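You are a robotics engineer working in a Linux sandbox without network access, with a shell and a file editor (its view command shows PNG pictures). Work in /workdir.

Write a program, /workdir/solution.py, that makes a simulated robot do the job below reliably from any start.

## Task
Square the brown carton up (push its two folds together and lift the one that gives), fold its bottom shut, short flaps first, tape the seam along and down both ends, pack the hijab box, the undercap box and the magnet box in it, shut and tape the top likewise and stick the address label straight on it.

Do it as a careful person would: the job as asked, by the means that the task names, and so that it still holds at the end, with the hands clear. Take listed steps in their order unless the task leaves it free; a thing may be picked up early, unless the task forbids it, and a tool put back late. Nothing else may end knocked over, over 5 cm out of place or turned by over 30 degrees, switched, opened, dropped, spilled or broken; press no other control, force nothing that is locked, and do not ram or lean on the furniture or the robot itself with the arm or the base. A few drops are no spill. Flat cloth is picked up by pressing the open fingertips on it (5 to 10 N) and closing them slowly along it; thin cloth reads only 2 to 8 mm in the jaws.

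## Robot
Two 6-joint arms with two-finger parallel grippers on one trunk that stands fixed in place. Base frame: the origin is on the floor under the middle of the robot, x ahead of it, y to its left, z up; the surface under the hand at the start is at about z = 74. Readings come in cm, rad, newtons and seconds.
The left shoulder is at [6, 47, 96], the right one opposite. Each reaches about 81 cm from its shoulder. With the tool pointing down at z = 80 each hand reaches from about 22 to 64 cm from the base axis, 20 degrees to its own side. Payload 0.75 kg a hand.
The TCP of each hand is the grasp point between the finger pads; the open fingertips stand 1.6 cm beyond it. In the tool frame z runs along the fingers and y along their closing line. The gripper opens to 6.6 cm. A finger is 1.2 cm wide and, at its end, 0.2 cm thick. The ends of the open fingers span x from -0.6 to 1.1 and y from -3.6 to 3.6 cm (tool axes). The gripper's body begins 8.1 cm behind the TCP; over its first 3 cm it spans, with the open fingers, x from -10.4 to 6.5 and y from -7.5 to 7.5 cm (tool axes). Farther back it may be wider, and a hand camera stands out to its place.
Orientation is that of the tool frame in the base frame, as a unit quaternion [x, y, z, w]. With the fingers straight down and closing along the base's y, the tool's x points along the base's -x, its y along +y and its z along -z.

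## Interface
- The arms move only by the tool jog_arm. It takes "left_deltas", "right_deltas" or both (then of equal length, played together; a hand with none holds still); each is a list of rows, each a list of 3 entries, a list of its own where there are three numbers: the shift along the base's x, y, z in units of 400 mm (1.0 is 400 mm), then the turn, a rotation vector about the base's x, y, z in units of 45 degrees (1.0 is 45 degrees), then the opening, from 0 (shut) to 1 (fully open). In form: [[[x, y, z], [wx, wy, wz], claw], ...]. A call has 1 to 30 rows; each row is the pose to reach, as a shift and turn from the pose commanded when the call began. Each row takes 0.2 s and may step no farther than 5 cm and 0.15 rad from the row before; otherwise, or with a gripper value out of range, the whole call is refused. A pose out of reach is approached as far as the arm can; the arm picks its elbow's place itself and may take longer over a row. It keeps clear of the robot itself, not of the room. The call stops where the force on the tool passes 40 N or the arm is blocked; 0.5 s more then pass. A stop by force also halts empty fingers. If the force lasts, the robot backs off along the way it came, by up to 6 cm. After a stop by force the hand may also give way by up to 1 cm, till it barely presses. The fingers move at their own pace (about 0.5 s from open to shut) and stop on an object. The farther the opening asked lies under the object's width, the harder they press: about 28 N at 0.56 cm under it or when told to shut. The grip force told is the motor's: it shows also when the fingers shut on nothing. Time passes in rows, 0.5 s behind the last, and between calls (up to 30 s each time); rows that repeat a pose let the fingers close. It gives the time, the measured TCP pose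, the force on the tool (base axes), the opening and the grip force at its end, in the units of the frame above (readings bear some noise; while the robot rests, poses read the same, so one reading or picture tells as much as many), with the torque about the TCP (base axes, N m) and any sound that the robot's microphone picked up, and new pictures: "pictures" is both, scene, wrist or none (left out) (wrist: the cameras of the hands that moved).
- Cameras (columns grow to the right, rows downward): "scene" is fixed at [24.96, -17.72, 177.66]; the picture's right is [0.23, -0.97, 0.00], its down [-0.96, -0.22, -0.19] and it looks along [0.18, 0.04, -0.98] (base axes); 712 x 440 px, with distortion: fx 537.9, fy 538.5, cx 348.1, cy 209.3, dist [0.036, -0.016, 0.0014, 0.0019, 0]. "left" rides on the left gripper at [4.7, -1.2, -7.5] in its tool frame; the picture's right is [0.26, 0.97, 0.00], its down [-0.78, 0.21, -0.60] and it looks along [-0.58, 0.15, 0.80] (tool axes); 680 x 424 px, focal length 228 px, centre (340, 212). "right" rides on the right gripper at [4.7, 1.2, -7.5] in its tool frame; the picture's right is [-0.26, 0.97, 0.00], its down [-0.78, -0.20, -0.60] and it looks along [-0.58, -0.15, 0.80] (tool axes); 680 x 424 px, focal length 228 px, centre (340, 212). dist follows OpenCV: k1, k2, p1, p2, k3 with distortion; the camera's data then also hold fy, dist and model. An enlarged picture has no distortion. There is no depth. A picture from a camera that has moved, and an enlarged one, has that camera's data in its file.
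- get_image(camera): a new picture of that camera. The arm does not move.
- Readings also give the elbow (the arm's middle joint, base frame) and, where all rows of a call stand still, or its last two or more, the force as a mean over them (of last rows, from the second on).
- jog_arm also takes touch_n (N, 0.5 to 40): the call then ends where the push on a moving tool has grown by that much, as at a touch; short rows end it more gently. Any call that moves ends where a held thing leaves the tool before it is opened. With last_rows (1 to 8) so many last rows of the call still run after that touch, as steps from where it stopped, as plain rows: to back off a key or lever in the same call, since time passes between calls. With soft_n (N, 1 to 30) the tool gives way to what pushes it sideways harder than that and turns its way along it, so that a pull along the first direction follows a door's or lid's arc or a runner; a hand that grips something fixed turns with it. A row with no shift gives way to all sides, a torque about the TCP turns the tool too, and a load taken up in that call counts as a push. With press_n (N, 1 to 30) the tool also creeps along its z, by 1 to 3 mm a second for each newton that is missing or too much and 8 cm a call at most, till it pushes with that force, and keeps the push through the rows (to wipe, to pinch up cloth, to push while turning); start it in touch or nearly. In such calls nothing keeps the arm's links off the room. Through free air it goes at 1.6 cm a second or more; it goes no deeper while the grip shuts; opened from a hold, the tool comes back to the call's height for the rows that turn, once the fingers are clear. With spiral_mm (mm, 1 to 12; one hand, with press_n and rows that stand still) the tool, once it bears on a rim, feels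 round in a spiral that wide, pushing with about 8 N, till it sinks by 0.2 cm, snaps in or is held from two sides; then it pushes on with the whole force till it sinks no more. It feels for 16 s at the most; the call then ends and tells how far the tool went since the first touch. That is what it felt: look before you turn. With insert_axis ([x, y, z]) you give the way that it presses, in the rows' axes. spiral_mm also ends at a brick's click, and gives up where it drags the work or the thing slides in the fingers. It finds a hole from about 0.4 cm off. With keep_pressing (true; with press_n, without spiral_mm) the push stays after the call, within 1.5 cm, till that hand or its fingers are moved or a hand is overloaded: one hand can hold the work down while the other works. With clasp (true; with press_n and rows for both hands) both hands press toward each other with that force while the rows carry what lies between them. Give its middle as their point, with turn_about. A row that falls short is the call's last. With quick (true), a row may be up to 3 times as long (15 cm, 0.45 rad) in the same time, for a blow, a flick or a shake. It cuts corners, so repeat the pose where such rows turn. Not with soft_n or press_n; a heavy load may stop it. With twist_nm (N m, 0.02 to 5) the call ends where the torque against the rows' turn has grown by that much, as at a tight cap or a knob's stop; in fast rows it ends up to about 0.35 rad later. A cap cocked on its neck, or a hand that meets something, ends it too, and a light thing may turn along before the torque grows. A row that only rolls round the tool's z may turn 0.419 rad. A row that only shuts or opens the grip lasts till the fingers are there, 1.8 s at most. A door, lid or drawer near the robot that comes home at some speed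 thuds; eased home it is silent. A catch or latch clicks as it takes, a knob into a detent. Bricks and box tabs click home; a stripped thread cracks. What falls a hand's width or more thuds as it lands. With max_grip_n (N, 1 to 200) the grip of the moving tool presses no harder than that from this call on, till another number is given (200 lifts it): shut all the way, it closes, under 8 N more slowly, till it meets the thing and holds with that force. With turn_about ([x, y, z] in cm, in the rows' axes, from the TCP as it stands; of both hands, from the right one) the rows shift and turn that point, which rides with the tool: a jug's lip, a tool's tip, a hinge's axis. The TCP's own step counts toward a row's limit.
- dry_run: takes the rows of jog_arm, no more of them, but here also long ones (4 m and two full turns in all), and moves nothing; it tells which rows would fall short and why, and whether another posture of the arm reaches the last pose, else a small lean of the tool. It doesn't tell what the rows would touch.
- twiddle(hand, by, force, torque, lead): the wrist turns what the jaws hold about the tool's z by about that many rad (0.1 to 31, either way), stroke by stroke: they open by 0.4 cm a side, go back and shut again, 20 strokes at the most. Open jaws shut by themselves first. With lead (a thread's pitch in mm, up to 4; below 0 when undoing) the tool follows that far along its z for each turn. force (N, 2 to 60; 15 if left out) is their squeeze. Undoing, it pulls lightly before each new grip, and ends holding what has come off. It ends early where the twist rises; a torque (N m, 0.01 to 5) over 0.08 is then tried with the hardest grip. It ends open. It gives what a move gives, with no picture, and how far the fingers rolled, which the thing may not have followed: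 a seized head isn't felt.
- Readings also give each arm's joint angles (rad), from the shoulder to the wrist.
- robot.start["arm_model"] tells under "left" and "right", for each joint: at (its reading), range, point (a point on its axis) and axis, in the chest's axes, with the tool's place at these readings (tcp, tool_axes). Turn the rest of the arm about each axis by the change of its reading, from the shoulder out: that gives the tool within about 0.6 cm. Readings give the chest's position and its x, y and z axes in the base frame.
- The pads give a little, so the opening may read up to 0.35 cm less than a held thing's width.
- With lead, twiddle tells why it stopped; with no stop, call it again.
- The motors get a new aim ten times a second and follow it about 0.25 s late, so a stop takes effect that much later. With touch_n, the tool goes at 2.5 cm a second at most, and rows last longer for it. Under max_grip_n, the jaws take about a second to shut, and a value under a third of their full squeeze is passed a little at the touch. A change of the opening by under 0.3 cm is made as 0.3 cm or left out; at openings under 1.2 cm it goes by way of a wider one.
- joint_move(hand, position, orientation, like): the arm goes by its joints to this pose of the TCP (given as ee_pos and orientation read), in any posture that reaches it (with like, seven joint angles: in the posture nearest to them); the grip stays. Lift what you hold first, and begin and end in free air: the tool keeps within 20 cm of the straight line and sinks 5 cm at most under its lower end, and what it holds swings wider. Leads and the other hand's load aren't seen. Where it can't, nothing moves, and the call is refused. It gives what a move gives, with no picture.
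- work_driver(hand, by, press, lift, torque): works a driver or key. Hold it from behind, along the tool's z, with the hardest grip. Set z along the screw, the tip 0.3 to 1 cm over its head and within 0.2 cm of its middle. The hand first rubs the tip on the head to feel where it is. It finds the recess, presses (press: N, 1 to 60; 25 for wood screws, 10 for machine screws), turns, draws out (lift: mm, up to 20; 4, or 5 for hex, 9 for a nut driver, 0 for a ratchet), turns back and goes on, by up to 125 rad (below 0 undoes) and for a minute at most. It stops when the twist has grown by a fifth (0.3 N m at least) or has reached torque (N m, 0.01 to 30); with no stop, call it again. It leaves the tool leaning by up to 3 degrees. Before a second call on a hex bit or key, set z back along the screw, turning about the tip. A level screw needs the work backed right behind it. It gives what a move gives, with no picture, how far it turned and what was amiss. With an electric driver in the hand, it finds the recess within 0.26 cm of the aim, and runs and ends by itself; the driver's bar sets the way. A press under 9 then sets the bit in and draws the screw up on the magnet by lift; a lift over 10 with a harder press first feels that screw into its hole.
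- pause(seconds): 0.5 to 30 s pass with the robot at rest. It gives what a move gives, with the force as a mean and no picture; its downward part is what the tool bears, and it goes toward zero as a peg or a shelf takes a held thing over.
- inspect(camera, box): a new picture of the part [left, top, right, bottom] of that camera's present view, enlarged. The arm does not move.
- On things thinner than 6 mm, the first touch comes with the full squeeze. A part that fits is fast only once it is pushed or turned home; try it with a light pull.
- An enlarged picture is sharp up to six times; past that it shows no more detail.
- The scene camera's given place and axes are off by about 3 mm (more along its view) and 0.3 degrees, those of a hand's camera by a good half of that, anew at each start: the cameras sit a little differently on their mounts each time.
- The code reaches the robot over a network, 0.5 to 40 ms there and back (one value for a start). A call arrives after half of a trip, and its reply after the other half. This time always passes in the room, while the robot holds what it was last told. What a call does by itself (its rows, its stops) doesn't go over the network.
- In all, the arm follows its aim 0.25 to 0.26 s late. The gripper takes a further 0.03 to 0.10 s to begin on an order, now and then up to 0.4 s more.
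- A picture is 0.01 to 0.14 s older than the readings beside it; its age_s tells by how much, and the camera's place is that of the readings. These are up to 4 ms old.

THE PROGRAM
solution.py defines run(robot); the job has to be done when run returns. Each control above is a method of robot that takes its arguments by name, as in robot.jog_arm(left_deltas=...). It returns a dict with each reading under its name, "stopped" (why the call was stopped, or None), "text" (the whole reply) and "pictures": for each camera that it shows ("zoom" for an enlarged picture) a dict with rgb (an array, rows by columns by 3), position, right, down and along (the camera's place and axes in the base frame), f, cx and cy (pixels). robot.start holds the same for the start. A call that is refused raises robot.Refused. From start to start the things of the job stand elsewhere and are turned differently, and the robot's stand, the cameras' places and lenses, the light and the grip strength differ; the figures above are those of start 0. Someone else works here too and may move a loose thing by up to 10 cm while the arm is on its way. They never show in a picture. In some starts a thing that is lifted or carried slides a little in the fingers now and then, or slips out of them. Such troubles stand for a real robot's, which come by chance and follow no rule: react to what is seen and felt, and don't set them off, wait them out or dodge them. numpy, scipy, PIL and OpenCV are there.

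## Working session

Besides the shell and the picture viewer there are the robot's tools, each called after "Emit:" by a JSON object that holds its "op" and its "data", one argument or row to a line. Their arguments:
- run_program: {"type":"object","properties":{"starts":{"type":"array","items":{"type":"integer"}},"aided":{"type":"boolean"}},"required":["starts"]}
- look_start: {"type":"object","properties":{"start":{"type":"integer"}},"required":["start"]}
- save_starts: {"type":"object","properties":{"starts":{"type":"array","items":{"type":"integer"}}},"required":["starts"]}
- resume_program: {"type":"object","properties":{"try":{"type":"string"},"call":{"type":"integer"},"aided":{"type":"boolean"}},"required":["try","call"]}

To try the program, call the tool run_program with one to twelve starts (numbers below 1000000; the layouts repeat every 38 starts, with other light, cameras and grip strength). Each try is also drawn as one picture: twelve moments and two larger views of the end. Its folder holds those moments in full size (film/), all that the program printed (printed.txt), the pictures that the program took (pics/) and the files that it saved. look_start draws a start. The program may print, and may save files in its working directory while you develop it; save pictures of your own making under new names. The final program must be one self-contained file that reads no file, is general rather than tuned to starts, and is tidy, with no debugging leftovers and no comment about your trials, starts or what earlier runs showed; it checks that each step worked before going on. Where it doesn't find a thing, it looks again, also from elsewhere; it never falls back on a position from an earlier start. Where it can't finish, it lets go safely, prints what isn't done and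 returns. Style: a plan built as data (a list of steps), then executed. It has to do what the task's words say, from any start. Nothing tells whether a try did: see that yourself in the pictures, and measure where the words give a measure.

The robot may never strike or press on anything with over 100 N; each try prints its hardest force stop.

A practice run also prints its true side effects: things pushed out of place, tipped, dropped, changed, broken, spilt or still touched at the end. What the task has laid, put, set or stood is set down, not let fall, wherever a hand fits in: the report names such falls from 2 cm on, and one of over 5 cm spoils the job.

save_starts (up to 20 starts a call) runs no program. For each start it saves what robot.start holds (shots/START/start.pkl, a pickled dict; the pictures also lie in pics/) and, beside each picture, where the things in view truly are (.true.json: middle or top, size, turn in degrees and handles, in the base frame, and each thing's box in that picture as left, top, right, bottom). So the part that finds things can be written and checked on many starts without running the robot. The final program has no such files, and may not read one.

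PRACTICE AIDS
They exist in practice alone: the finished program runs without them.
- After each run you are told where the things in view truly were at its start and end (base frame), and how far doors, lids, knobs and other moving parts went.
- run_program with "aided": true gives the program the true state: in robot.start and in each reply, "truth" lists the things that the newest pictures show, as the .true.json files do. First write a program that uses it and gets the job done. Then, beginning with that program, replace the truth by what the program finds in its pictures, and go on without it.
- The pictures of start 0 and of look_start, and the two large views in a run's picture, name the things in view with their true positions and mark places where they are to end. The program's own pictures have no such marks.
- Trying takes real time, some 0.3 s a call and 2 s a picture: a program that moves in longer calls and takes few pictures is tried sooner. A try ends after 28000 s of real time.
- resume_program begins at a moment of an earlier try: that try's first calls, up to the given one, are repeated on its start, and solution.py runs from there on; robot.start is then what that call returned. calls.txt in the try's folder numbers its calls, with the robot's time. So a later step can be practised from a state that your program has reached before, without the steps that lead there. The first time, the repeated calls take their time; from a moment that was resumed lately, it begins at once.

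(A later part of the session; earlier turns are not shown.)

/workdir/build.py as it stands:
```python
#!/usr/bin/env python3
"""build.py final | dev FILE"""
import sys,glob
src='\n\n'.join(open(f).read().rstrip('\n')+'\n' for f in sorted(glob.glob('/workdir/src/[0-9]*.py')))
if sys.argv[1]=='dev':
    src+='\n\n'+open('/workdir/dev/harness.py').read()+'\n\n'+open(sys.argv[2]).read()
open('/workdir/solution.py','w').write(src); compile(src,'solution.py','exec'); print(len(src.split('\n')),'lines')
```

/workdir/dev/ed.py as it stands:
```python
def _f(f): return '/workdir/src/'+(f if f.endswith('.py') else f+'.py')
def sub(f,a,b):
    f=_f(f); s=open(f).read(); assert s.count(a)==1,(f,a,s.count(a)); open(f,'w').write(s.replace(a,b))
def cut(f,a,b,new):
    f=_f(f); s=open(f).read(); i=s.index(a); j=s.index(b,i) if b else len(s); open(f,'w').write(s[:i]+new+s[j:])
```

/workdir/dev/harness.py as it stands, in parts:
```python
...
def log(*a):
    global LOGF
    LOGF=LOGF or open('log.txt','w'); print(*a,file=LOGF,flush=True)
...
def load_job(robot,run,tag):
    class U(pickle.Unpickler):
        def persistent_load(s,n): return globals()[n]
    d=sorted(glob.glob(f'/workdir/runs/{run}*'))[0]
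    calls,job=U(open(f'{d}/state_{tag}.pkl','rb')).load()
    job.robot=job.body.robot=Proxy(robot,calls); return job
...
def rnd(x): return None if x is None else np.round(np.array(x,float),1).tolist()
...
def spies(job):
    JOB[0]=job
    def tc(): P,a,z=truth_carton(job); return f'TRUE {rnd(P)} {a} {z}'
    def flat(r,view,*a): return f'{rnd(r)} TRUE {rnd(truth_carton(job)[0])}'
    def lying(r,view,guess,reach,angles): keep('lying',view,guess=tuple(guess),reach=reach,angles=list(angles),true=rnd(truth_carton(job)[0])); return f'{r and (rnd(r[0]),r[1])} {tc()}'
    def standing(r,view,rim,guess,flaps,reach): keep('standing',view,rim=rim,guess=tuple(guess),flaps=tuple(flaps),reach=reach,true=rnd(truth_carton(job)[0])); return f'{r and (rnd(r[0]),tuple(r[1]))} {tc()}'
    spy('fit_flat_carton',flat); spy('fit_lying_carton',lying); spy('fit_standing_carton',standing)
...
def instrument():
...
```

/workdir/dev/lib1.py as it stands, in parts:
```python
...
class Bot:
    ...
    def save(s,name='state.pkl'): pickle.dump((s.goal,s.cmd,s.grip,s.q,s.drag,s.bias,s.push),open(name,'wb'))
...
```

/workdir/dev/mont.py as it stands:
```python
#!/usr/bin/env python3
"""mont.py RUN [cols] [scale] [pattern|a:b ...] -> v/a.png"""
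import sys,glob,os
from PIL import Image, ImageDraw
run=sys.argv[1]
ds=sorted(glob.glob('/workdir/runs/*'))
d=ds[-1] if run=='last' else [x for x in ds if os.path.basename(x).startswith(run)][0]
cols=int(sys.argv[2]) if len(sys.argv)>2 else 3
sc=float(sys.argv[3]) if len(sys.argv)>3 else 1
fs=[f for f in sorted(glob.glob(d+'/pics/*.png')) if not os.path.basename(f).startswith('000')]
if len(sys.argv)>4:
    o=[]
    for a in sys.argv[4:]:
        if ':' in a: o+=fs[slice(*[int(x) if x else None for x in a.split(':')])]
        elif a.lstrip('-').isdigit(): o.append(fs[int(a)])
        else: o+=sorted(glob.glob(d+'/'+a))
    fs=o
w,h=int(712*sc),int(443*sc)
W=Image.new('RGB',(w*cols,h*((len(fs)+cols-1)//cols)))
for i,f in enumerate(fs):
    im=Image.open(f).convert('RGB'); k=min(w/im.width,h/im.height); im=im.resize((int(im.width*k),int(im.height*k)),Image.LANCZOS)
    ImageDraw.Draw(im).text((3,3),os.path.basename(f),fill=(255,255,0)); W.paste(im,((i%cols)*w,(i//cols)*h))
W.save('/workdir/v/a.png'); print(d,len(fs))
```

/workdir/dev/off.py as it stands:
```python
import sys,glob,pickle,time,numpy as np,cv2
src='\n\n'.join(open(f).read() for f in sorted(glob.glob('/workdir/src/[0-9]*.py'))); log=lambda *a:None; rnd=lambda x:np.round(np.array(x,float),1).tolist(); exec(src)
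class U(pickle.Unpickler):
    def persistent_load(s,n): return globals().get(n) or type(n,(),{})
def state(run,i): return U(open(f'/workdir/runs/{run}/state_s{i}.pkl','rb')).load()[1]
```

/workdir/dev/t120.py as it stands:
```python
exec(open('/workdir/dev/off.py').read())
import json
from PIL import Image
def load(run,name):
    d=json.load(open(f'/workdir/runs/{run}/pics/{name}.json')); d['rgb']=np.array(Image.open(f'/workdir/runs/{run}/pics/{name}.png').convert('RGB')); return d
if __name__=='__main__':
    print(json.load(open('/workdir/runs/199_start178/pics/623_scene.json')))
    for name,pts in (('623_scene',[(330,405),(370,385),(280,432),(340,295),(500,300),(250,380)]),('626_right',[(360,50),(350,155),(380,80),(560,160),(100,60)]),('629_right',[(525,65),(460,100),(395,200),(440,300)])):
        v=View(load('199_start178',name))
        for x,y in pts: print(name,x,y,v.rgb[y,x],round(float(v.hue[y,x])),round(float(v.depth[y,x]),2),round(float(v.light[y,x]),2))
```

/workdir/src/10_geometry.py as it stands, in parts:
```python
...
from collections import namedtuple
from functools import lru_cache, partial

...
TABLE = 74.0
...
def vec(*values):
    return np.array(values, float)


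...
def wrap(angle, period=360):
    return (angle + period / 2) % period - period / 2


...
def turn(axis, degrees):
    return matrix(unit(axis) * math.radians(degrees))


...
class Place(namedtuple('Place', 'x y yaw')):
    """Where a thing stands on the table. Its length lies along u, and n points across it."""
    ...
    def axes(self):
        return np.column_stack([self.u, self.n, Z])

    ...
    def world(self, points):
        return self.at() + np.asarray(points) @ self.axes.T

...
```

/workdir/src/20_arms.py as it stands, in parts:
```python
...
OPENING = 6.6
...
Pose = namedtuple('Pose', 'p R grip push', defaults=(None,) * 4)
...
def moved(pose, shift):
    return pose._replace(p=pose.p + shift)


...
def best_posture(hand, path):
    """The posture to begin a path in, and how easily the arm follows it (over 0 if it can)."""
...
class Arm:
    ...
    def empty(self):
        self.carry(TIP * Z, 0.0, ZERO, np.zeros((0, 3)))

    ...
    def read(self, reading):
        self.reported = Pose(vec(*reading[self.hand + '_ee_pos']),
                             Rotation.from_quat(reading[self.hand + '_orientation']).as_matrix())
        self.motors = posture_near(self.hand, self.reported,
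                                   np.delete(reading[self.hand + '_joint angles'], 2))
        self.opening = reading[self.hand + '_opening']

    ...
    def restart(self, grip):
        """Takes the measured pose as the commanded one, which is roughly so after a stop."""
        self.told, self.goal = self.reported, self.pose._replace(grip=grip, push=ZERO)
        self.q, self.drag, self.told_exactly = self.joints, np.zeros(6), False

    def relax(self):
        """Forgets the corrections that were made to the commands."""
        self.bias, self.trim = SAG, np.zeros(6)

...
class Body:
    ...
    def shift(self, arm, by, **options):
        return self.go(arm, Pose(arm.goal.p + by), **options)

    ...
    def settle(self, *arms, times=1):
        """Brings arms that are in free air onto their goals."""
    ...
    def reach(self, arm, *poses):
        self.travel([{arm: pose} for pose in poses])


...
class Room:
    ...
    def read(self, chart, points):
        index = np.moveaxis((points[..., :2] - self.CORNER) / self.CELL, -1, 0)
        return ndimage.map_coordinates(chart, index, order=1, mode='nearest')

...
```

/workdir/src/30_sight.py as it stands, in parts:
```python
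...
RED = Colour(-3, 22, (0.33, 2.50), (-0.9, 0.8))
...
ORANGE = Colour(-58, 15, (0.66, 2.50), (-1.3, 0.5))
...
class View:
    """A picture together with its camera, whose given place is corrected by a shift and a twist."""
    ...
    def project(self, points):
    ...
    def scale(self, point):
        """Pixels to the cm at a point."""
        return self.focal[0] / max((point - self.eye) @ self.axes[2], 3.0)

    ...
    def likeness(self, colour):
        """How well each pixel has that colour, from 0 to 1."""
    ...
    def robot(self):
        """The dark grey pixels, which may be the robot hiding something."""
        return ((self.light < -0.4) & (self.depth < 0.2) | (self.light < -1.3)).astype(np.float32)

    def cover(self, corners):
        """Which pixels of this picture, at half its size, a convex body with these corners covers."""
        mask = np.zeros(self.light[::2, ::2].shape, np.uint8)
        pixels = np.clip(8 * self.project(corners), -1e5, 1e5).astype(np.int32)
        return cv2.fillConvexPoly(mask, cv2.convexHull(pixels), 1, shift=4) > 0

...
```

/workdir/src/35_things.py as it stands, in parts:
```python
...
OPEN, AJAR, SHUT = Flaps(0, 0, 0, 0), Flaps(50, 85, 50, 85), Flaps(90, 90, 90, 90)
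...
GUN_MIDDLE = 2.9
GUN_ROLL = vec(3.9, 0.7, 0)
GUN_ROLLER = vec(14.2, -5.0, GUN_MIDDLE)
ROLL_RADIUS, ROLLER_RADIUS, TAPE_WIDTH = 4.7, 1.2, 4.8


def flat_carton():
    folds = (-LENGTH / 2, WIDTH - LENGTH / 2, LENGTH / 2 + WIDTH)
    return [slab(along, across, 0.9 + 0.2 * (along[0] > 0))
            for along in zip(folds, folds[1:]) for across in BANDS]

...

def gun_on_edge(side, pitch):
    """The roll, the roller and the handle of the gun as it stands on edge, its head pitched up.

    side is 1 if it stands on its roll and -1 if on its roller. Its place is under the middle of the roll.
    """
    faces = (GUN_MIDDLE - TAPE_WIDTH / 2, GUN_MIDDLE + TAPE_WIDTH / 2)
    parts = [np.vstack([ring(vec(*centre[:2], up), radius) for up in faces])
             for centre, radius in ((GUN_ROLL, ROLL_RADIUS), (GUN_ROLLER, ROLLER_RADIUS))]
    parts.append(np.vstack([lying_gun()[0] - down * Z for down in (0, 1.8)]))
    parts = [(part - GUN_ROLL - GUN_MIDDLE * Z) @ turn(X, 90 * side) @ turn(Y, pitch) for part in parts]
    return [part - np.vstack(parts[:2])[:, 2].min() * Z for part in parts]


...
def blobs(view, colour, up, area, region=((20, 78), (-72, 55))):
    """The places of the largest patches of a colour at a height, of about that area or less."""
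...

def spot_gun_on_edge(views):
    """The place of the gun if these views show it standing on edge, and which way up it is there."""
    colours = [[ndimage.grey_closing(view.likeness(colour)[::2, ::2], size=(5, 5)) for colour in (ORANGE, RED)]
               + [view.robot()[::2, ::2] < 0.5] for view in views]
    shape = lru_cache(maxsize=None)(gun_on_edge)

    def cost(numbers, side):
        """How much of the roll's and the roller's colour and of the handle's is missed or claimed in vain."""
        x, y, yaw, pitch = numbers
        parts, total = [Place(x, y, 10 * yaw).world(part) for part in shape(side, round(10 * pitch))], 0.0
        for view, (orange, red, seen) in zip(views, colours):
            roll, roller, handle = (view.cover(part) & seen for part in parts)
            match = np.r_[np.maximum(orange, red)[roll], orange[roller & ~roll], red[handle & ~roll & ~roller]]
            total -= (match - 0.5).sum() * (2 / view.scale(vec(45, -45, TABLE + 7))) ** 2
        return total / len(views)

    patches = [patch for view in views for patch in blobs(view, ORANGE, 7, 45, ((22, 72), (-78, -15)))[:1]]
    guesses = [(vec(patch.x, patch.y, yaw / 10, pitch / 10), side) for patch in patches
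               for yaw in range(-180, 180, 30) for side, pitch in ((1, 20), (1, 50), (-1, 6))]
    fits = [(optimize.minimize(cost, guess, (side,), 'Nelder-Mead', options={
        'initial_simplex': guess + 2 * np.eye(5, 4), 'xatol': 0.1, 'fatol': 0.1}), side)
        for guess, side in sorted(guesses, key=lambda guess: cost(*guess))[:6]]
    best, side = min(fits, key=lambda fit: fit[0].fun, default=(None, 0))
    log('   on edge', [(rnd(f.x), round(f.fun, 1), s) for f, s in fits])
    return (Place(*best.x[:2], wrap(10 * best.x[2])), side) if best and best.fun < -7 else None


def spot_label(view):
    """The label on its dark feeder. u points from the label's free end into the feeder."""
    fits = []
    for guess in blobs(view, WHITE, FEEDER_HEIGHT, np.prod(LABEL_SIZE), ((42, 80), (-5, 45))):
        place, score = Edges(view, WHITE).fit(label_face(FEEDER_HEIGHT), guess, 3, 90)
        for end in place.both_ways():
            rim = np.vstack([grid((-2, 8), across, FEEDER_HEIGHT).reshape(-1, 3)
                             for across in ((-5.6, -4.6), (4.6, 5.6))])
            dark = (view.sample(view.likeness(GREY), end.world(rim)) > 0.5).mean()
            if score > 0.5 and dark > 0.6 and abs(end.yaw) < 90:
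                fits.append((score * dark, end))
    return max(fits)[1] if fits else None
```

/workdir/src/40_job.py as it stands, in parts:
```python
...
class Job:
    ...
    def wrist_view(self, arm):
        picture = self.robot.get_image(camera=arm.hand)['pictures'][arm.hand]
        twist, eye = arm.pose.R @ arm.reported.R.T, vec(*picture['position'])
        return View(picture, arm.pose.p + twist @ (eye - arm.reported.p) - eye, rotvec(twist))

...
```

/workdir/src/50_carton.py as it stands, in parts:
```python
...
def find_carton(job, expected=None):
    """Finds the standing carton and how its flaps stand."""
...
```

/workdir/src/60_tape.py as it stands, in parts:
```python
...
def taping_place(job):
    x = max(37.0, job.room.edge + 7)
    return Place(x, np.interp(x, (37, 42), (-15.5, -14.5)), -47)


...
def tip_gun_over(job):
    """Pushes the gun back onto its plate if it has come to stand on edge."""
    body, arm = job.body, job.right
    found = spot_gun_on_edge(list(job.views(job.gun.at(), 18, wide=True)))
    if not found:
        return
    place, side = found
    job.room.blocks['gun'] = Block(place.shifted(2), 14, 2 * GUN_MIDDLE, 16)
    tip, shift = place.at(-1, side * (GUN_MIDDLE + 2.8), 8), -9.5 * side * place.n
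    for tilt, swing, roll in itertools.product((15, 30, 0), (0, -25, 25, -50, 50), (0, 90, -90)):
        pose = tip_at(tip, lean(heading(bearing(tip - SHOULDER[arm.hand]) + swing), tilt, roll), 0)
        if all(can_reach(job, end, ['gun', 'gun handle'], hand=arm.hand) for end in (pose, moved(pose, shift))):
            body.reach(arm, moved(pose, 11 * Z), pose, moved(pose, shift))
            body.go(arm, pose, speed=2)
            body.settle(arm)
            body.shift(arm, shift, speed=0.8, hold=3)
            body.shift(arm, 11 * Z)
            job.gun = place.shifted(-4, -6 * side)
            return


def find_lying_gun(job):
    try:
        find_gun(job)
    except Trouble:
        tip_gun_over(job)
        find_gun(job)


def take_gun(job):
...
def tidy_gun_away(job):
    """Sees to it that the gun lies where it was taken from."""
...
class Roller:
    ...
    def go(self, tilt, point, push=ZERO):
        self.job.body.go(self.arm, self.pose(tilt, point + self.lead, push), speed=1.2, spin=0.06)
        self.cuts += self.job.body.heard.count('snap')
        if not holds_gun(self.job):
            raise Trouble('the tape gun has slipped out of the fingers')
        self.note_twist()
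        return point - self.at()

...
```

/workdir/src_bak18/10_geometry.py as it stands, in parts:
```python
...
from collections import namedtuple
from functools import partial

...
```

```bash
cd /workdir; cat runs/201_start178/printed.txt; grep -v "^   r \|roll " runs/201_start178/log.txt | cut -c1-200 | grep -n ">>\|gun\|edge\|Trying\|tape \|label\|XX\|heard" | head -50; ls runs/201_start178/pics | grep png | head -40 | tr '\n' ' '
```

```text
2:>> 16 tape the top call 555 t=1129 20:03:32
6:   gun hold True [0.1, 0.0, -0.1] -0.7 2.19
7:   gun_sits_well True TRUE droop 0 centre [0.7, 0.4, 2.7] handle [-8.5, -1.6, 2.7] 0.6s
9:   gun hold True [-0.2, 0.0, 0.2] 2.5 2.19
10:   gun_sits_well True TRUE droop 2 centre [0.9, -0.2, 2.7] handle [-8.4, -2.0, 2.4] 0.6s
15:   !! call 589  heard: rip
16:   go 590 [12.5, 0.0, -4.2] -32 3.5 at [12.7, 0.2, -4.0] lead [0.0, -0.2, -0.1] pt [0.6, 0.0, -0.3] F [4.5, 0.3, 2.8] pry 0 TRUE ([12.8, 0.3, -4.8], -31, 4) heard: rip
17:   !! call 591  heard: rip
18:   go 592 [12.5, 0.0, -3.2] -32 3.7 at [12.5, 0.1, -3.2] lead [0.0, -0.3, 0.0] pt [0.7, -0.2, -0.2] F [4.1, 1.4, 1.5] pry 1 TRUE ([12.9, 0.4, -4.0], -30, 4) heard: rip
23:   !! call 601  heard: rip
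24:   go 602 [8.3, 0.6, 1.7] 3 6.5 at [9.0, 0.6, 2.3] lead [-0.7, 0.5, 0.0] pt [0.6, -0.0, -0.3] F [-0.0, -0.6, 5.9] pry 0 TRUE ([9.1, 0.2, 1.2], 6, 12) heard: rip
25:   !! call 603  heard: rip
26:   go 604 [5.5, 0.3, 1.7] 3 10.3 at [6.9, -0.3, 1.7] lead [-1.1, 0.5, 0.0] pt [1.1, 0.0, 0.0] F [0.9, -0.0, 7.9] pry 0 TRUE ([7.1, -0.6, 1.2], 8, 11) heard: rip
28:   !! call 607  heard: rip
29:   go 608 [2.8, 0.1, 1.7] 3 9.9 at [2.8, -0.6, 1.8] lead [-2.3, 0.5, 0.0] pt [1.1, 0.0, 0.1] F [0.8, -1.5, 8.6] pry 0 TRUE ([3.4, -1.0, 1.2], 8, 10) heard: rip
30:   !! call 613  heard: rip
31:   go 614 [0.0, 0.0, 1.7] 3 9.0 at [0.1, -0.7, 1.7] lead [-2.4, 0.5, 0.0] pt [1.2, 0.0, 0.1] F [0.9, -0.7, 8.0] pry 0 TRUE ([0.8, -1.2, 1.2], 8, 10) heard: rip
32:   !! call 615  heard: rip
33:   go 616 [-3.0, -0.1, 1.7] 3 8.5 at [-3.0, -0.8, 1.7] lead [-2.4, 0.5, 0.0] pt [1.2, 0.0, 0.1] F [0.9, -0.9, 7.2] pry 0 TRUE ([-2.0, -1.1, 1.2], 9, 11) heard: rip
35:   !! call 619  heard: rip
36:   go 620 [-9.1, -0.3, 1.7] 3 7.1 at [-9.2, -0.3, 1.7] lead [-2.4, 0.5, 0.0] pt [1.1, 0.0, 0.0] F [0.9, -0.7, 7.4] pry 0 TRUE ([-7.9, -0.8, 1.2], 9, 11) heard: rip
37:   !! call 621  heard: rip
38:   go 622 [-10.3, -0.3, 1.7] 3 5.5 at [-10.5, -0.3, 1.7] lead [-2.3, 0.5, 0.0] pt [1.1, 0.0, 0.0] F [0.9, -0.1, 5.1] pry 0 TRUE ([-9.1, -0.7, 1.2], 9, 11) heard: rip
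46:   !! call 637  heard: rip
47:   go 638 [-12.5, 0.0, -2.5] 56 3.8 at [-12.1, 0.4, -2.8] lead [0.0, -0.6, -1.7] pt [1.0, 0.7, -0.1] F [-5.8, 0.1, 3.0] pry -2 TRUE ([-12.3, -0.3, -3.1], 59, 3) heard: rip
48:   !! call 639  heard: rip
49:   go 640 [-12.5, 0.0, -4.0] 55 3.4 at [-12.5, 0.1, -4.4] lead [0.0, -0.8, -1.5] pt [0.6, 1.9, -0.5] F [-5.8, -0.0, 3.6] pry -5 TRUE ([-12.2, -0.8, -4.7], 55, 2) heard: rip
51:   !! call 643  heard: snap, rip, snap
52:   go 644 [-12.5, 0.0, -5.7] 46 3.4 at [-12.3, -0.0, -5.6] lead [0.0, -1.0, -1.4] pt [0.5, 2.2, -0.6] F [-7.2, -0.5, 5.3] pry -6 TRUE ([-12.4, -1.5, -6.2], 44, 1) heard: snap, rip, snap
54:   gun hold True [-0.5, 0.0, -0.3] 1.0 2.19
55:   gun_sits_well True TRUE droop 0 centre [1.5, 0.3, 2.8] handle [-7.8, -1.4, 2.8] 0.8s
59:   tape ######################################## ........................................
60:   tape end #################### .................... ############
61:   tape end #################### .................... ############
63:>> 17 see that the tape gun is back call 666 t=1256 20:05:38
65:>> 18 stick the label on call 668 t=1259 20:05:42
644_zoom.png 648_scene.png 653_right.png 659_right.png 664_scene.png 671_right.png 673_scene.png 674_zoom.png 676_scene.png 678_scene.png 680_scene.png 682_scene.png 684_scene.png 686_scene.png 688_scene.png 690_scene.png 692_scene.png 694_scene.png 696_scene.png 702_scene.png 704_scene.png 706_scene.png 708_scene.png 710_scene.png 712_scene.png 714_scene.png 716_scene.png 718_scene.png 720_scene.png 722_scene.png 724_scene.png 726_scene.png 728_scene.png 730_scene.png 732_scene.png 734_scene.png 740_right.png 749_zoom.png 750_zoom.png 753_left.png 
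```

View /workdir/runs/201_start178/film.png

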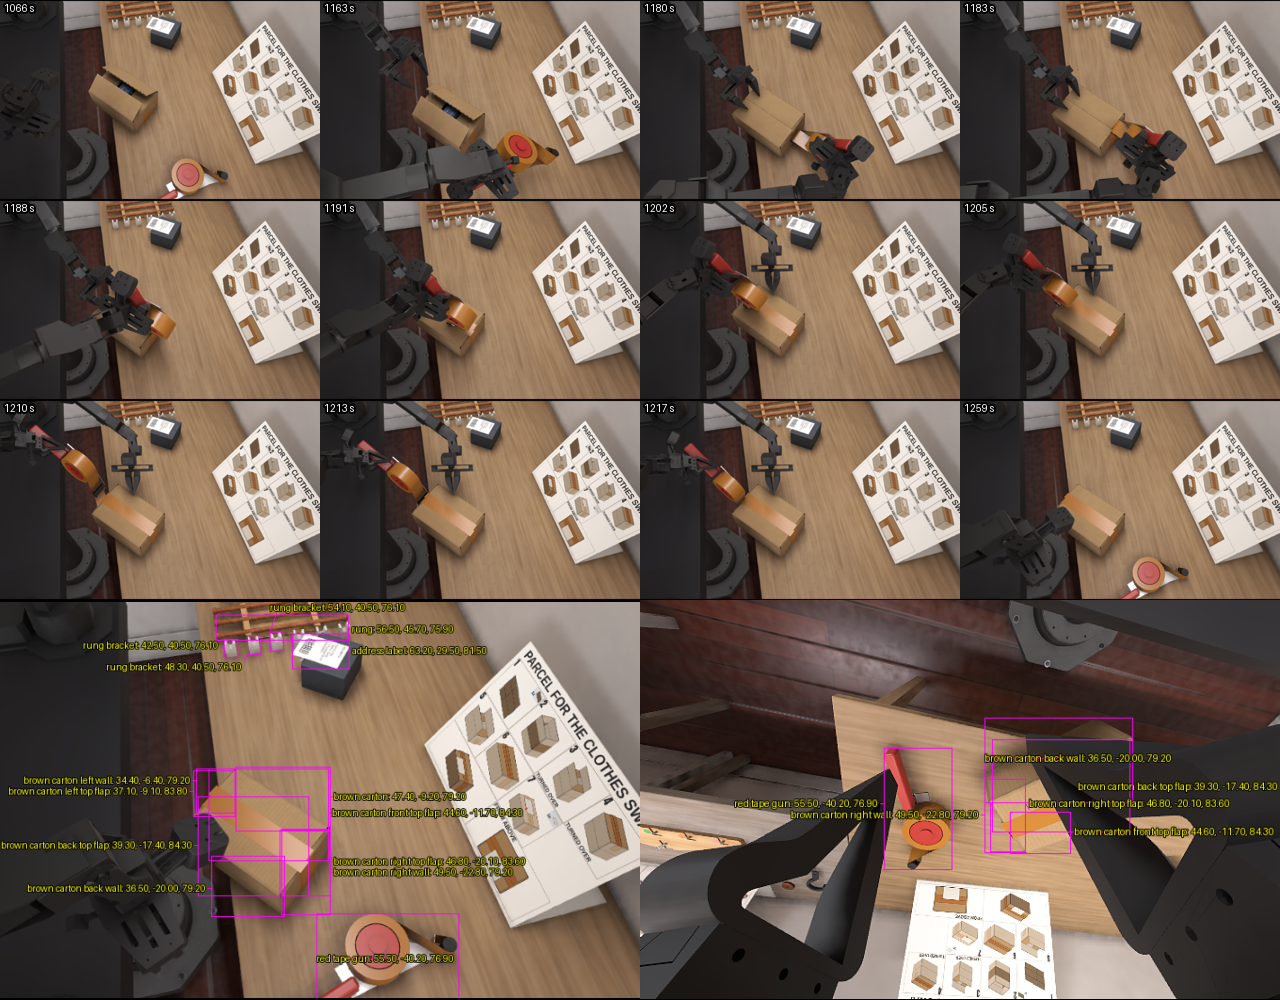

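```bash
cd /workdir; cat > dev/r21.py <<'E'
def run(robot):
    job=load_job(robot,'199_start178','s16')
    job.gun_home=job.gun; job.flaps=AJAR; job.carton=taping_place(job)
    for a in job.body.arms:
        a.read(robot.start); a.relax(); a.restart(min(1.0,a.opening/OPENING))
    body,arm=job.body,job.right
    find_carton(job); take_gun(job)
    def pose(yaw,up):
        R=Place(0,0,yaw).axes@turn(Y,4)@turn(X,-90)
        return Pose(vec(53,-44,TABLE+4.7+up)+R@(job.gun_hold.p-GUN_ROLL-GUN_MIDDLE*Z),R@job.gun_hold.R)
    opts=[(round(min(0.1,best_posture('right',[pose(y,12),pose(y,0)])[1]),2),-abs(y-10),y) for y in range(-20,61,10)]
    log('opts',opts); yaw=max(opts)[2]
    body.reach(arm,pose(yaw,12),pose(yaw,0)); body.go(arm,pose(yaw,2),speed=2); body.settle(arm); body.go(arm,pose(yaw,0.6),speed=1,may_stop=True)
    arm.empty(); job.gun_hold=None
    body.go(arm,Pose(grip=0.8),hold=3,may_stop=True); body.go(arm,moved(arm.goal,-7*arm.goal.R[:,2]),speed=1,may_stop=True); body.shift(arm,15*Z)
    job.wrist_view(arm)
    spies(job); instrument()
    find_lying_gun(job); log('found',job.gun); tidy_gun_away(job); log('tidied',job.gun)
E
python build.py dev dev/r21.py
```

```text
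3359 lines
```

Emit:
{"op": "resume_program", "data": {
  "try": "199_start178",
  "call": 587,
  "aided": true
}}

```text
start 178: the program crashed; ended at 1321 s after 66 calls; force stops 0; side effects: none; picture: runs/202_start178/film.png
truly, at the start (base frame, cm): brown carton middle [49.2, -7.9, 74.2], turned -80.0 degrees; hijab box middle [61.2, 10.6, 75.9], turned -174.0 degrees; brown carton inside top [44.8, -8.7, 81.8], turned -80.0 degrees; undercap box middle [44.5, 12.5, 75.7], turned -58.0 degrees; magnet box middle [48.4, 27.4, 75.3], turned 30.0 degrees; address label middle [63.2, 29.5, 81.5], turned -126.0 degrees; brown carton left bottom flap middle [40.2, -6.0, 74.8], turned to 0.0 degrees (shut 90.0, open 0.0); brown carton front bottom flap middle [40.4, -9.5, 74.2], turned to 0.0 degrees (shut 90.0, open 0.0); rung bracket middle [42.5, 40.5, 76.1], turned -94.0 degrees; rung bracket middle [48.3, 40.5, 76.1], turned -90.0 degrees; brown carton left wall middle [48.6, -4.4, 74.8], turned to 2.0 degrees (shut 90.0, open 0.0); rung bracket middle [54.1, 40.5, 76.1], turned -86.0 degrees; label feeder middle [65.3, 28.0, 77.7], turned -126.0 degrees; brown carton back bottom flap middle [43.1, -24.2, 75.1], turned to 0.0 degrees (shut 90.0, open 0.0); rung bracket middle [59.9, 40.5, 76.1], turned -94.0 degrees; brown carton back wall middle [51.8, -22.7, 75.1], turned to 178.0 degrees (shut 90.0, open 0.0)
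truly, at the end (base frame, cm): brown carton middle [47.4, -9.1, 79.2], turned -47.0 degrees; undercap box middle [41.6, -14.5, 79.8], turned -135.0 degrees; magnet box middle [41.6, -14.9, 82.8], turned -135.0 degrees; address label middle [63.2, 29.5, 81.5], turned -126.0 degrees; red tape gun middle [48.4, -36.4, 78.9], turned 11.0 degrees; brown carton right top flap middle [46.8, -20.1, 83.6], turned to 94.3 degrees (shut 90.0, open 0.0); brown carton right wall middle [49.5, -22.8, 79.2], turned to 87.5 degrees (shut 90.0, open 0.0); brown carton back top flap middle [38.8, -17.9, 86.6], turned to 53.0 degrees (shut 90.0, open 0.0); brown carton back wall middle [36.5, -20.0, 79.2], turned to 92.5 degrees (shut 90.0, open 0.0); brown carton right bottom flap middle [46.8, -20.1, 74.7], turned to 91.9 degrees (shut 90.0, open 0.0); brown carton front top flap middle [45.1, -11.2, 86.6], turned to 52.8 degrees (shut 90.0, open 0.0); brown carton left top flap middle [37.1, -9.1, 83.8], turned to 92.5 degrees (shut 90.0, open 0.0); brown carton left bottom flap middle [37.1, -9.1, 74.6], turned to 90.1 degrees (shut 90.0, open 0.0); rung bracket middle [42.5, 40.5, 76.1], turned -94.0 degrees; brown carton left wall middle [34.3, -6.4, 79.2], turned to 87.5 degrees (shut 90.0, open 0.0); rung bracket middle [48.3, 40.5, 76.1], turned -90.0 degrees
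truly, parts that move: brown carton left bottom flap turns from 90 (shut) to 0 (open) degrees: 0 at the start, 0 to 90.1 on the way, 90.1 at the end; brown carton front bottom flap turns from 90 (shut) to 0 (open) degrees: 0 at the start, 0 to 0 on the way, 0 at the end; brown carton left wall turns from 90 (shut) to 0 (open) degrees: 2 at the start, 2 to 87.5 on the way, 87.5 at the end; brown carton back bottom flap turns from 90 (shut) to 0 (open) degrees: 0 at the start, 0 to 90 on the way, 90 at the end; brown carton back wall turns from 90 (shut) to 0 (open) degrees: 178 at the start, 92.5 to 178 on the way, 92.5 at the end; brown carton back top flap turns from 90 (shut) to 0 (open) degrees: 53 at the start, 53 to 53 on the way, 53 at the end; brown carton left top flap turns from 90 (shut) to 0 (open) degrees: 92.5 at the start, 92.5 to 92.5 on the way, 92.5 at the end; brown carton front top flap turns from 90 (shut) to 0 (open) degrees: 52.8 at the start, 52.8 to 52.8 on the way, 52.8 at the end
Traceback (most recent call last):
  File "solution.py", line 2151, in find_lying_gun
    find_gun(job)
    ~~~~~~~~^^^^^
  File "solution.py", line 1379, in find_gun
    job.gun = job.find('tape gun', lambda view: fit_gun(view, guess, 16, 32) or spot_gun(view),
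              ~~~~~~~~^^^^^^^^^^^^^^^^^^^^^^^^^^^^^^^^^^^^^^^^^^^^^^^^^^^^^^^^^^^^^^^^^^^^^^^^^
  File "solution.py", line 1261, in find
    raise Trouble(f'the {name} is not to be seen')
<run_path>.Trouble: the tape gun is not to be seen

During handling of the above exception, another exception occurred:

Traceback (most recent call last):
  File "solution.py", line 3358, in run
    find_lying_gun(job); log('found',job.gun); tidy_gun_away(job); log('tidied',job.gun)
    ~~~~~~~~~~~~~~^^^^^
  File "solution.py", line 2154, in find_lying_gun
    find_gun(job)
    ~~~~~~~~^^^^^
  File "solution.py", line 1379, in find_gun
    job.gun = job.find('tape gun', lambda view: fit_gun(view, guess, 16, 32) or spot_gun(view),
              ~~~~~~~~^^^^^^^^^^^^^^^^^^^^^^^^^^^^^^^^^^^^^^^^^^^^^^^^^^^^^^^^^^^^^^^^^^^^^^^^^
  File "solution.py", line 1261, in find
    raise Trouble(f'the {name} is not to be seen')
<run_path>.Trouble: the tape gun is not to be seen
```

```bash
cd /workdir; cat runs/202_start178/printed.txt | tail; cut -c1-260 runs/202_start178/log.txt | head -40; ls runs/202_start178/pics | grep png | head -40 | tr '\n' ' '
```

```text
    find_gun(job)
    ~~~~~~~~^^^^^
  File "solution.py", line 1379, in find_gun
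    job.gun = job.find('tape gun', lambda view: fit_gun(view, guess, 16, 32) or spot_gun(view),
              ~~~~~~~~^^^^^^^^^^^^^^^^^^^^^^^^^^^^^^^^^^^^^^^^^^^^^^^^^^^^^^^^^^^^^^^^^^^^^^^^^
                       guess.at(), 18, wide=True)
                       ^^^^^^^^^^^^^^^^^^^^^^^^^^
  File "solution.py", line 1261, in find
    raise Trouble(f'the {name} is not to be seen')
<run_path>.Trouble: the tape gun is not to be seen
   grip 9.9 2.25
   grip 32.2 2.19
   gun hold True [0.5, 0.0, -0.2] -1.6 2.19
opts [(0.1, -30, -20), (0.1, -20, -10), (0.1, -10, 0), (0.1, 0, 10), (0.1, -10, 20), (0.1, -20, 30), (0.1, -30, 40), (0.1, -40, 50), (0.1, -50, 60)]
   on edge [([53.7, -43.7, 1.7, -4.8], np.float64(-19.7), -1), ([55.3, -43.5, 1.0, 0.7], np.float64(-8.1), -1), ([55.8, -43.7, 1.0, 2.4], np.float64(-7.5), -1), ([55.1, -43.8, 1.1, 1.8], np.float64(-7.7), -1), ([55.5, -43.7, 1.0, 2.3], np.float64(-7.6), -1), (
645_zoom.png 649_scene.png 654_right.png 660_right.png 671_right.png 674_scene.png 677_right.png 680_right.png 683_right.png 685_scene.png 688_right.png 691_right.png 694_right.png 701_scene.png 704_right.png 707_right.png 710_right.png 
```

```bash
cd /workdir; tail -1 runs/202_start178/log.txt; python dev/mont.py 202_start178 3 0.6 pics/685_scene.png pics/688_right.png pics/691_right.png pics/694_right.png pics/701_scene.png pics/704_right.png
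```

```text
   on edge [([53.7, -43.7, 1.7, -4.8], np.float64(-19.7), -1), ([55.3, -43.5, 1.0, 0.7], np.float64(-8.1), -1), ([55.8, -43.7, 1.0, 2.4], np.float64(-7.5), -1), ([55.1, -43.8, 1.1, 1.8], np.float64(-7.7), -1), ([55.5, -43.7, 1.0, 2.3], np.float64(-7.6), -1), ([55.7, -43.6, 1.2, 2.2], np.float64(-7.5), -1)]
/workdir/runs/202_start178 6
```

View /workdir/v/a.png

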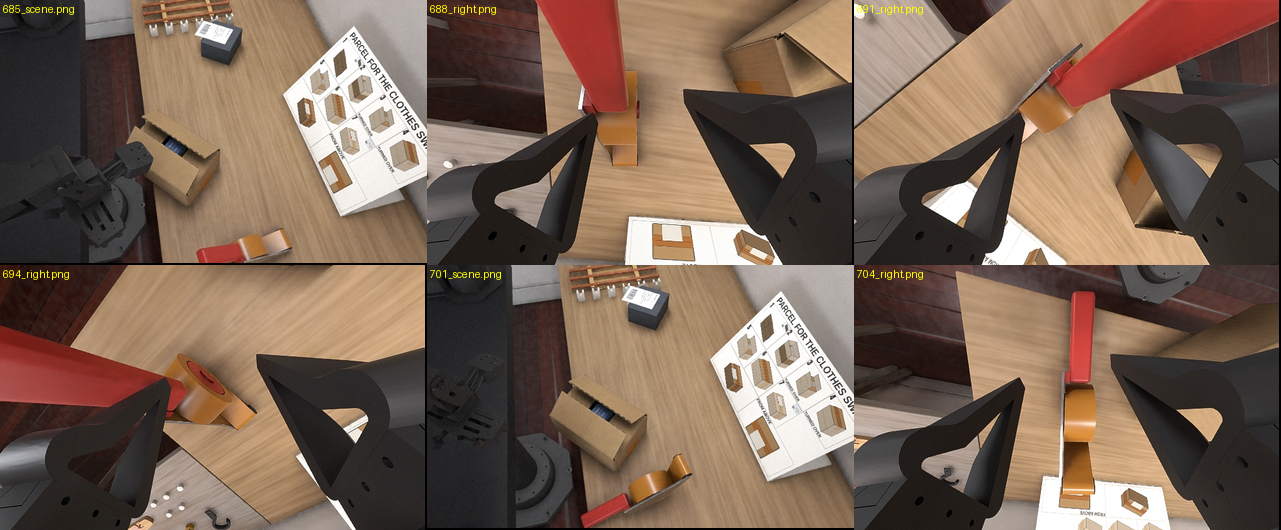

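```bash
cd /workdir/dev; python - <<'E'
from ed import *
cut('35_things','def gun_on_edge(side, pitch):','    faces = (GUN_MIDDLE - TAPE','''def gun_on_edge(side, pitch):
    """The roll, the roller and the handle of the gun on edge. Its place is under the middle of the roll."""
''')
sub('35_things','ROLL_RADIUS, ROLLER_RADIUS, TAPE_WIDTH = 4.7, 1.2, 4.8\n','''ROLL_RADIUS, ROLLER_RADIUS, TAPE_WIDTH = 4.7, 1.2, 4.8

# The ways that the gun can stand on edge: the side of n that its hub faces, and how far its head is
# pitched up. It then rests on roll and handle, on roll and roller, or on roller and handle.
Stance = namedtuple('Stance', 'side least most')
STANCES = (Stance(1, 15, 45), Stance(1, -50, -42), Stance(-1, 3, 15))
''')
cut('35_things','def spot_gun_on_edge(views):','def spot_label(view):','''def spot_gun_on_edge(views):
    """The gun's place and stance if these views show it standing on edge, or None."""
    colours = [[ndimage.grey_closing(view.likeness(colour)[::2, ::2], size=(5, 5)) for colour in (ORANGE, RED)]
               + [view.robot()[::2, ::2] < 0.5] for view in views]

    def cost(numbers, stance):
        """The area where the gun would cover other colours, less that where it covers its own."""
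        x, y, yaw, pitch = numbers * (1, 1, 10, 10)
        parts = gun_on_edge(stance.side, np.clip(pitch, stance.least, stance.most))
        total = 0.0
        for view, (orange, red, seen) in zip(views, colours):
            roll, roller, handle = (view.cover(Place(x, y, yaw).world(part)) & seen for part in parts)
            match = np.r_[np.maximum(orange, red)[roll], orange[roller & ~roll], red[handle & ~roll & ~roller]]
            total += (0.5 - match).sum() * (2 / view.scale(vec(45, -45, TABLE + 7))) ** 2
        return total / len(views)

    def fit(stance):
        guesses = [vec(patch.x, patch.y, yaw / 10, (stance.least + stance.most) / 20)
                   for patch in patches for yaw in range(-180, 180, 30)]
        for guess in sorted(guesses, key=partial(cost, stance=stance))[:3]:
            best = optimize.minimize(cost, guess, (stance,), 'Nelder-Mead', options={
                'initial_simplex': guess + 2 * np.eye(5, 4), 'xatol': 0.1, 'fatol': 0.1})
            yield best.fun, Place(*best.x[:2], wrap(10 * best.x[2])), stance

    patches = [patch for view in views for patch in blobs(view, ORANGE, 7, 45, ((22, 72), (-78, -15)))[:1]]
    fits = [found for stance in STANCES for found in fit(stance) if found[0] < -7]
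    log('   on edge', [(round(f, 1), rnd(p), s.least) for f, p, s in fits])
    return min(fits)[1:] if fits else None


''')
sub('10_geometry','import lru_cache, partial','import partial')
sub('60_tape','    place, side = found\n','    place, side = found[0], found[1].side\n')
E
cd ..; cat > dev/t121.py <<'E'
exec(open('/workdir/dev/t120.py').read().split("if __name__")[0]); log=print
for run,names in (('199_start178',('623_scene','626_right','629_right','632_right')),('202_start178',('685_scene','688_right','691_right','694_right')),('202_start178',('701_scene','704_right','707_right','710_right'))):
    vs=[View(load(run,name)) for name in names]
    t=time.time(); r=spot_gun_on_edge(vs); print(r,time.time()-t)
E
python dev/t121.py; tail -2 runs/202_start178/calls.txt; cat > dev/r22.py <<'E'
def run(robot):
    job=load_job(robot,'199_start178','s16')
    job.gun_home=job.gun; job.flaps=AJAR; job.carton=taping_place(job)
    for a in job.body.arms:
        a.read(robot.start); a.relax(); a.restart(min(1.0,a.opening/OPENING))
    find_carton(job); spies(job); instrument()
    find_lying_gun(job); log('found',job.gun); tidy_gun_away(job); log('tidied',job.gun)
E
python build.py dev dev/r22.py
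```

```text
   on edge [(np.float64(-14.5), [44.3, -39.5, -2.6], 15), (np.float64(-14.0), [44.8, -39.5, -4.4], 15), (np.float64(-10.2), [44.9, -39.6, -2.6], 15), (np.float64(-7.8), [40.1, -39.7, 17.9], 3), (np.float64(-7.2), [43.2, -39.7, -13.3], 3)]
(Place(x=np.float64(44.27955468803924), y=np.float64(-39.54180978535061), yaw=np.float64(-2.6093878969268474)), Stance(side=1, least=15, most=45)) 2.1746928691864014
   on edge [(np.float64(-7.1), [51.7, -43.6, 7.3], 15), (np.float64(-7.2), [51.8, -43.4, 5.1], 15), (np.float64(-42.3), [55.8, -43.0, 7.2], -50), (np.float64(-36.2), [57.2, -42.3, 11.8], -50), (np.float64(-33.4), [57.2, -42.6, 11.7], -50), (np.float64(-8.4), [55.4, -42.7, 7.6], 3), (np.float64(-8.4), [55.7, -42.7, 6.5], 3)]
(Place(x=np.float64(55.79413276574635), y=np.float64(-42.975678820809414), yaw=np.float64(7.230438259868123)), Stance(side=1, least=-50, most=-42)) 2.5595834255218506
   on edge [(np.float64(-21.9), [52.6, -35.4, 6.7], 15), (np.float64(-22.1), [52.2, -35.4, 7.0], 15), (np.float64(-18.7), [52.4, -35.3, 9.2], 3), (np.float64(-14.5), [52.0, -35.0, 7.2], 3)]
(Place(x=np.float64(52.235072544649285), y=np.float64(-35.422488746422644), yaw=np.float64(7.003679192497771)), Stance(side=1, least=15, most=45)) 2.1104631423950195
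652 1320.9 s jog_arm
653 1320.9 s get_image
3353 lines
```

Emit:
{"op": "resume_program", "data": {
  "try": "202_start178",
  "call": 653,
  "aided": true
}}

```text
start 178: the program crashed; ended at 1462 s after 42 calls; force stops 0; side effects: none; picture: runs/203_start178/film.png
truly, at the start (base frame, cm): brown carton middle [49.2, -7.9, 74.2], turned -80.0 degrees; hijab box middle [61.2, 10.6, 75.9], turned -174.0 degrees; brown carton inside top [44.8, -8.7, 81.8], turned -80.0 degrees; undercap box middle [44.5, 12.5, 75.7], turned -58.0 degrees; magnet box middle [48.4, 27.4, 75.3], turned 30.0 degrees; address label middle [63.2, 29.5, 81.5], turned -126.0 degrees; brown carton left bottom flap middle [40.2, -6.0, 74.8], turned to 0.0 degrees (shut 90.0, open 0.0); brown carton front bottom flap middle [40.4, -9.5, 74.2], turned to 0.0 degrees (shut 90.0, open 0.0); rung bracket middle [42.5, 40.5, 76.1], turned -94.0 degrees; rung bracket middle [48.3, 40.5, 76.1], turned -90.0 degrees; brown carton left wall middle [48.6, -4.4, 74.8], turned to 2.0 degrees (shut 90.0, open 0.0); rung bracket middle [54.1, 40.5, 76.1], turned -86.0 degrees; label feeder middle [65.3, 28.0, 77.7], turned -126.0 degrees; brown carton back bottom flap middle [43.1, -24.2, 75.1], turned to 0.0 degrees (shut 90.0, open 0.0); rung bracket middle [59.9, 40.5, 76.1], turned -94.0 degrees; brown carton back wall middle [51.8, -22.7, 75.1], turned to 178.0 degrees (shut 90.0, open 0.0)
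truly, at the end (base frame, cm): brown carton middle [46.8, -10.1, 79.2], turned -56.0 degrees; hijab box middle [39.9, -14.6, 76.3], turned 35.0 degrees; undercap box middle [40.3, -14.6, 79.8], turned -143.0 degrees; magnet box middle [40.3, -14.9, 82.8], turned -143.0 degrees; address label middle [63.2, 29.5, 81.5], turned -126.0 degrees; brown carton back top flap middle [36.9, -17.6, 86.7], turned to 51.2 degrees (shut 90.0, open 0.0); brown carton front top flap middle [44.3, -11.8, 86.6], turned to 52.8 degrees (shut 90.0, open 0.0); brown carton right top flap middle [44.7, -20.9, 83.6], turned to 94.2 degrees (shut 90.0, open 0.0); brown carton left top flap middle [36.6, -8.5, 83.8], turned to 92.4 degrees (shut 90.0, open 0.0); brown carton back wall middle [34.5, -19.3, 79.2], turned to 92.5 degrees (shut 90.0, open 0.0); brown carton right wall middle [46.9, -23.9, 79.2], turned to 87.5 degrees (shut 90.0, open 0.0); brown carton left wall middle [34.3, -5.5, 79.2], turned to 87.5 degrees (shut 90.0, open 0.0); brown carton right bottom flap middle [44.7, -20.8, 74.7], turned to 91.9 degrees (shut 90.0, open 0.0); brown carton front bottom flap middle [43.6, -12.2, 74.2], turned to 90.0 degrees (shut 90.0, open 0.0); brown carton left bottom flap middle [36.6, -8.5, 74.6], turned to 90.0 degrees (shut 90.0, open 0.0); red tape gun middle [41.1, -41.1, 80.2], turned 75.0 degrees
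truly, parts that move: brown carton left bottom flap turns from 90 (shut) to 0 (open) degrees: 0 at the start, 0 to 90.1 on the way, 90 at the end; brown carton front bottom flap turns from 90 (shut) to 0 (open) degrees: 0 at the start, 0 to 90 on the way, 90 at the end; brown carton left wall turns from 90 (shut) to 0 (open) degrees: 2 at the start, 2 to 87.5 on the way, 87.5 at the end; brown carton back bottom flap turns from 90 (shut) to 0 (open) degrees: 0 at the start, 0 to 0 on the way, 0 at the end; brown carton back wall turns from 90 (shut) to 0 (open) degrees: 178 at the start, 92.5 to 178 on the way, 92.5 at the end; brown carton back top flap turns from 90 (shut) to 0 (open) degrees: 53 at the start, 51.2 to 53 on the way, 51.2 at the end; brown carton left top flap turns from 90 (shut) to 0 (open) degrees: 92.5 at the start, 92.4 to 92.5 on the way, 92.4 at the end; brown carton front top flap turns from 90 (shut) to 0 (open) degrees: 52.8 at the start, 52.8 to 52.8 on the way, 52.8 at the end
Traceback (most recent call last):
  File "solution.py", line 2156, in find_lying_gun
    find_gun(job)
    ~~~~~~~~^^^^^
  File "solution.py", line 1384, in find_gun
    job.gun = job.find('tape gun', lambda view: fit_gun(view, guess, 16, 32) or spot_gun(view),
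              ~~~~~~~~^^^^^^^^^^^^^^^^^^^^^^^^^^^^^^^^^^^^^^^^^^^^^^^^^^^^^^^^^^^^^^^^^^^^^^^^^
  File "solution.py", line 1266, in find
    raise Trouble(f'the {name} is not to be seen')
<run_path>.Trouble: the tape gun is not to be seen

During handling of the above exception, another exception occurred:

Traceback (most recent call last):
  File "solution.py", line 3352, in run
    find_lying_gun(job); log('found',job.gun); tidy_gun_away(job); log('tidied',job.gun)
    ~~~~~~~~~~~~~~^^^^^
  File "solution.py", line 2159, in find_lying_gun
    find_gun(job)
    ~~~~~~~~^^^^^
  File "solution.py", line 1384, in find_gun
    job.gun = job.find('tape gun', lambda view: fit_gun(view, guess, 16, 32) or spot_gun(view),
              ~~~~~~~~^^^^^^^^^^^^^^^^^^^^^^^^^^^^^^^^^^^^^^^^^^^^^^^^^^^^^^^^^^^^^^^^^^^^^^^^^
  File "solution.py", line 1266, in find
    raise Trouble(f'the {name} is not to be seen')
<run_path>.Trouble: the tape gun is not to be seen
```

```bash
cd /workdir; cut -c1-260 runs/203_start178/log.txt | head -40; ls runs/203_start178/pics | grep png | head -40 | tr '\n' ' '
```

```text
   on edge [(np.float64(-7.0), [54.0, -28.9, -115.1], 15), (np.float64(-7.1), [53.9, -29.0, -115.8], 15)]
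713_right.png 717_zoom.png 719_scene.png 722_right.png 725_right.png 729_right.png 731_scene.png 734_right.png 737_right.png 740_right.png 747_scene.png 750_right.png 753_right.png 756_right.png 
```

```bash
cd /workdir; python dev/mont.py 203_start178 3 0.6 pics/719_scene.png pics/731_scene.png pics/734_right.png pics/737_right.png pics/747_scene.png pics/750_right.png
```

```text
/workdir/runs/203_start178 6
```

View /workdir/v/a.png

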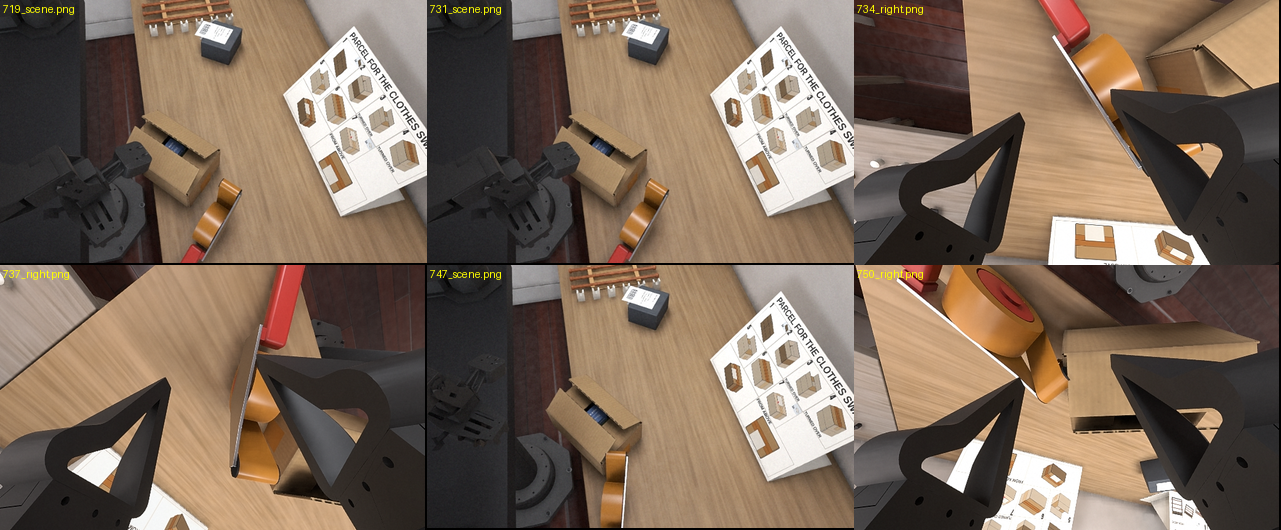

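```bash
cd /workdir; cat > dev/t122.py <<'E'
exec(open('/workdir/dev/t120.py').read().split("if __name__")[0]); log=print
vs=[View(load('203_start178',name)) for name in ('731_scene','734_right','737_right','740_right')]
for v in vs: print([rnd(p) for p in blobs(v, ORANGE, 7, 45, ((22, 72), (-78, -15)))])
r=spot_gun_on_edge(vs); print(r)
for v in vs: print(spot_gun_on_edge([v]))
ims=[]
for v in vs:
    im=v.rgb.copy(); im[v.likeness(ORANGE)>0.5]=(255,255,0)
    for part in gun_on_edge(1,18):
        h=cv2.convexHull(v.project(Place(49,-35,40).world(part)).astype(np.int32)); cv2.polylines(im,[h],True,(0,255,0),1)
    ims.append(cv2.resize(im,(620,385)))
Image.fromarray(np.vstack([np.hstack(ims[:2]),np.hstack(ims[2:])])).save('/workdir/v/a.png')
E
python dev/t122.py 2>&1 | sed 's/np.float64//g' | cut -c1-330
```

```text
[[53.7, -29.4, 55.6], [47.0, -36.6, 56.7]]
[[47.3, -35.7, 105.7]]
[[54.4, -24.0, 60.0]]
[[55.7, -28.1, 53.7], [47.0, -35.5, 171.2]]
   on edge []
None
   on edge [((-7.6), [53.8, -28.6, -132.3], 3)]
(Place(x=(53.84842196940696), y=(-28.57638962028839), yaw=(-132.30092806538818)), Stance(side=-1, least=3, most=15))
   on edge [((-11.2), [48.9, -34.4, 46.7], 15), ((-9.6), [47.5, -36.4, 59.6], -50), ((-10.2), [46.9, -37.2, 57.7], -50), ((-9.0), [49.1, -34.8, 43.4], 3), ((-9.3), [49.0, -34.6, 43.9], 3)]
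(Place(x=(48.93714753043348), y=(-34.430180322447356), yaw=(46.74969585168225)), Stance(side=1, least=15, most=45))
   on edge [((-8.9), [54.2, -23.2, -88.6], 15), ((-10.2), [52.7, -25.6, -75.0], 15), ((-10.1), [52.7, -25.3, -73.8], 15), ((-9.5), [54.8, -22.2, -129.4], 3), ((-9.5), [54.7, -22.4, -129.8], 3)]
(Place(x=(52.68891447956566), y=(-25.592617536728795), yaw=(-75.03237024895549)), Stance(side=1, least=15, most=45))
   on edge [((-22.2), [55.8, -28.1, -119.5], 15), ((-19.4), [56.8, -26.2, -51.6], 15), ((-22.0), [57.6, -27.3, 157.8], 15), ((-13.9), [56.9, -26.7, -24.3], -50), ((-13.9), [56.9, -26.6, -24.4], -50), ((-13.9), [56.8, -26.4, -27.6], -50), ((-22.2), [56.0, -28.3, -144.7], 3), ((-22.4), [56.1, -28.5, -146.1], 3), ((-17.4), [55.1, -
(Place(x=(56.076163638444704), y=(-28.54524657694573), yaw=(-146.0600842018348)), Stance(side=-1, least=3, most=15))
```

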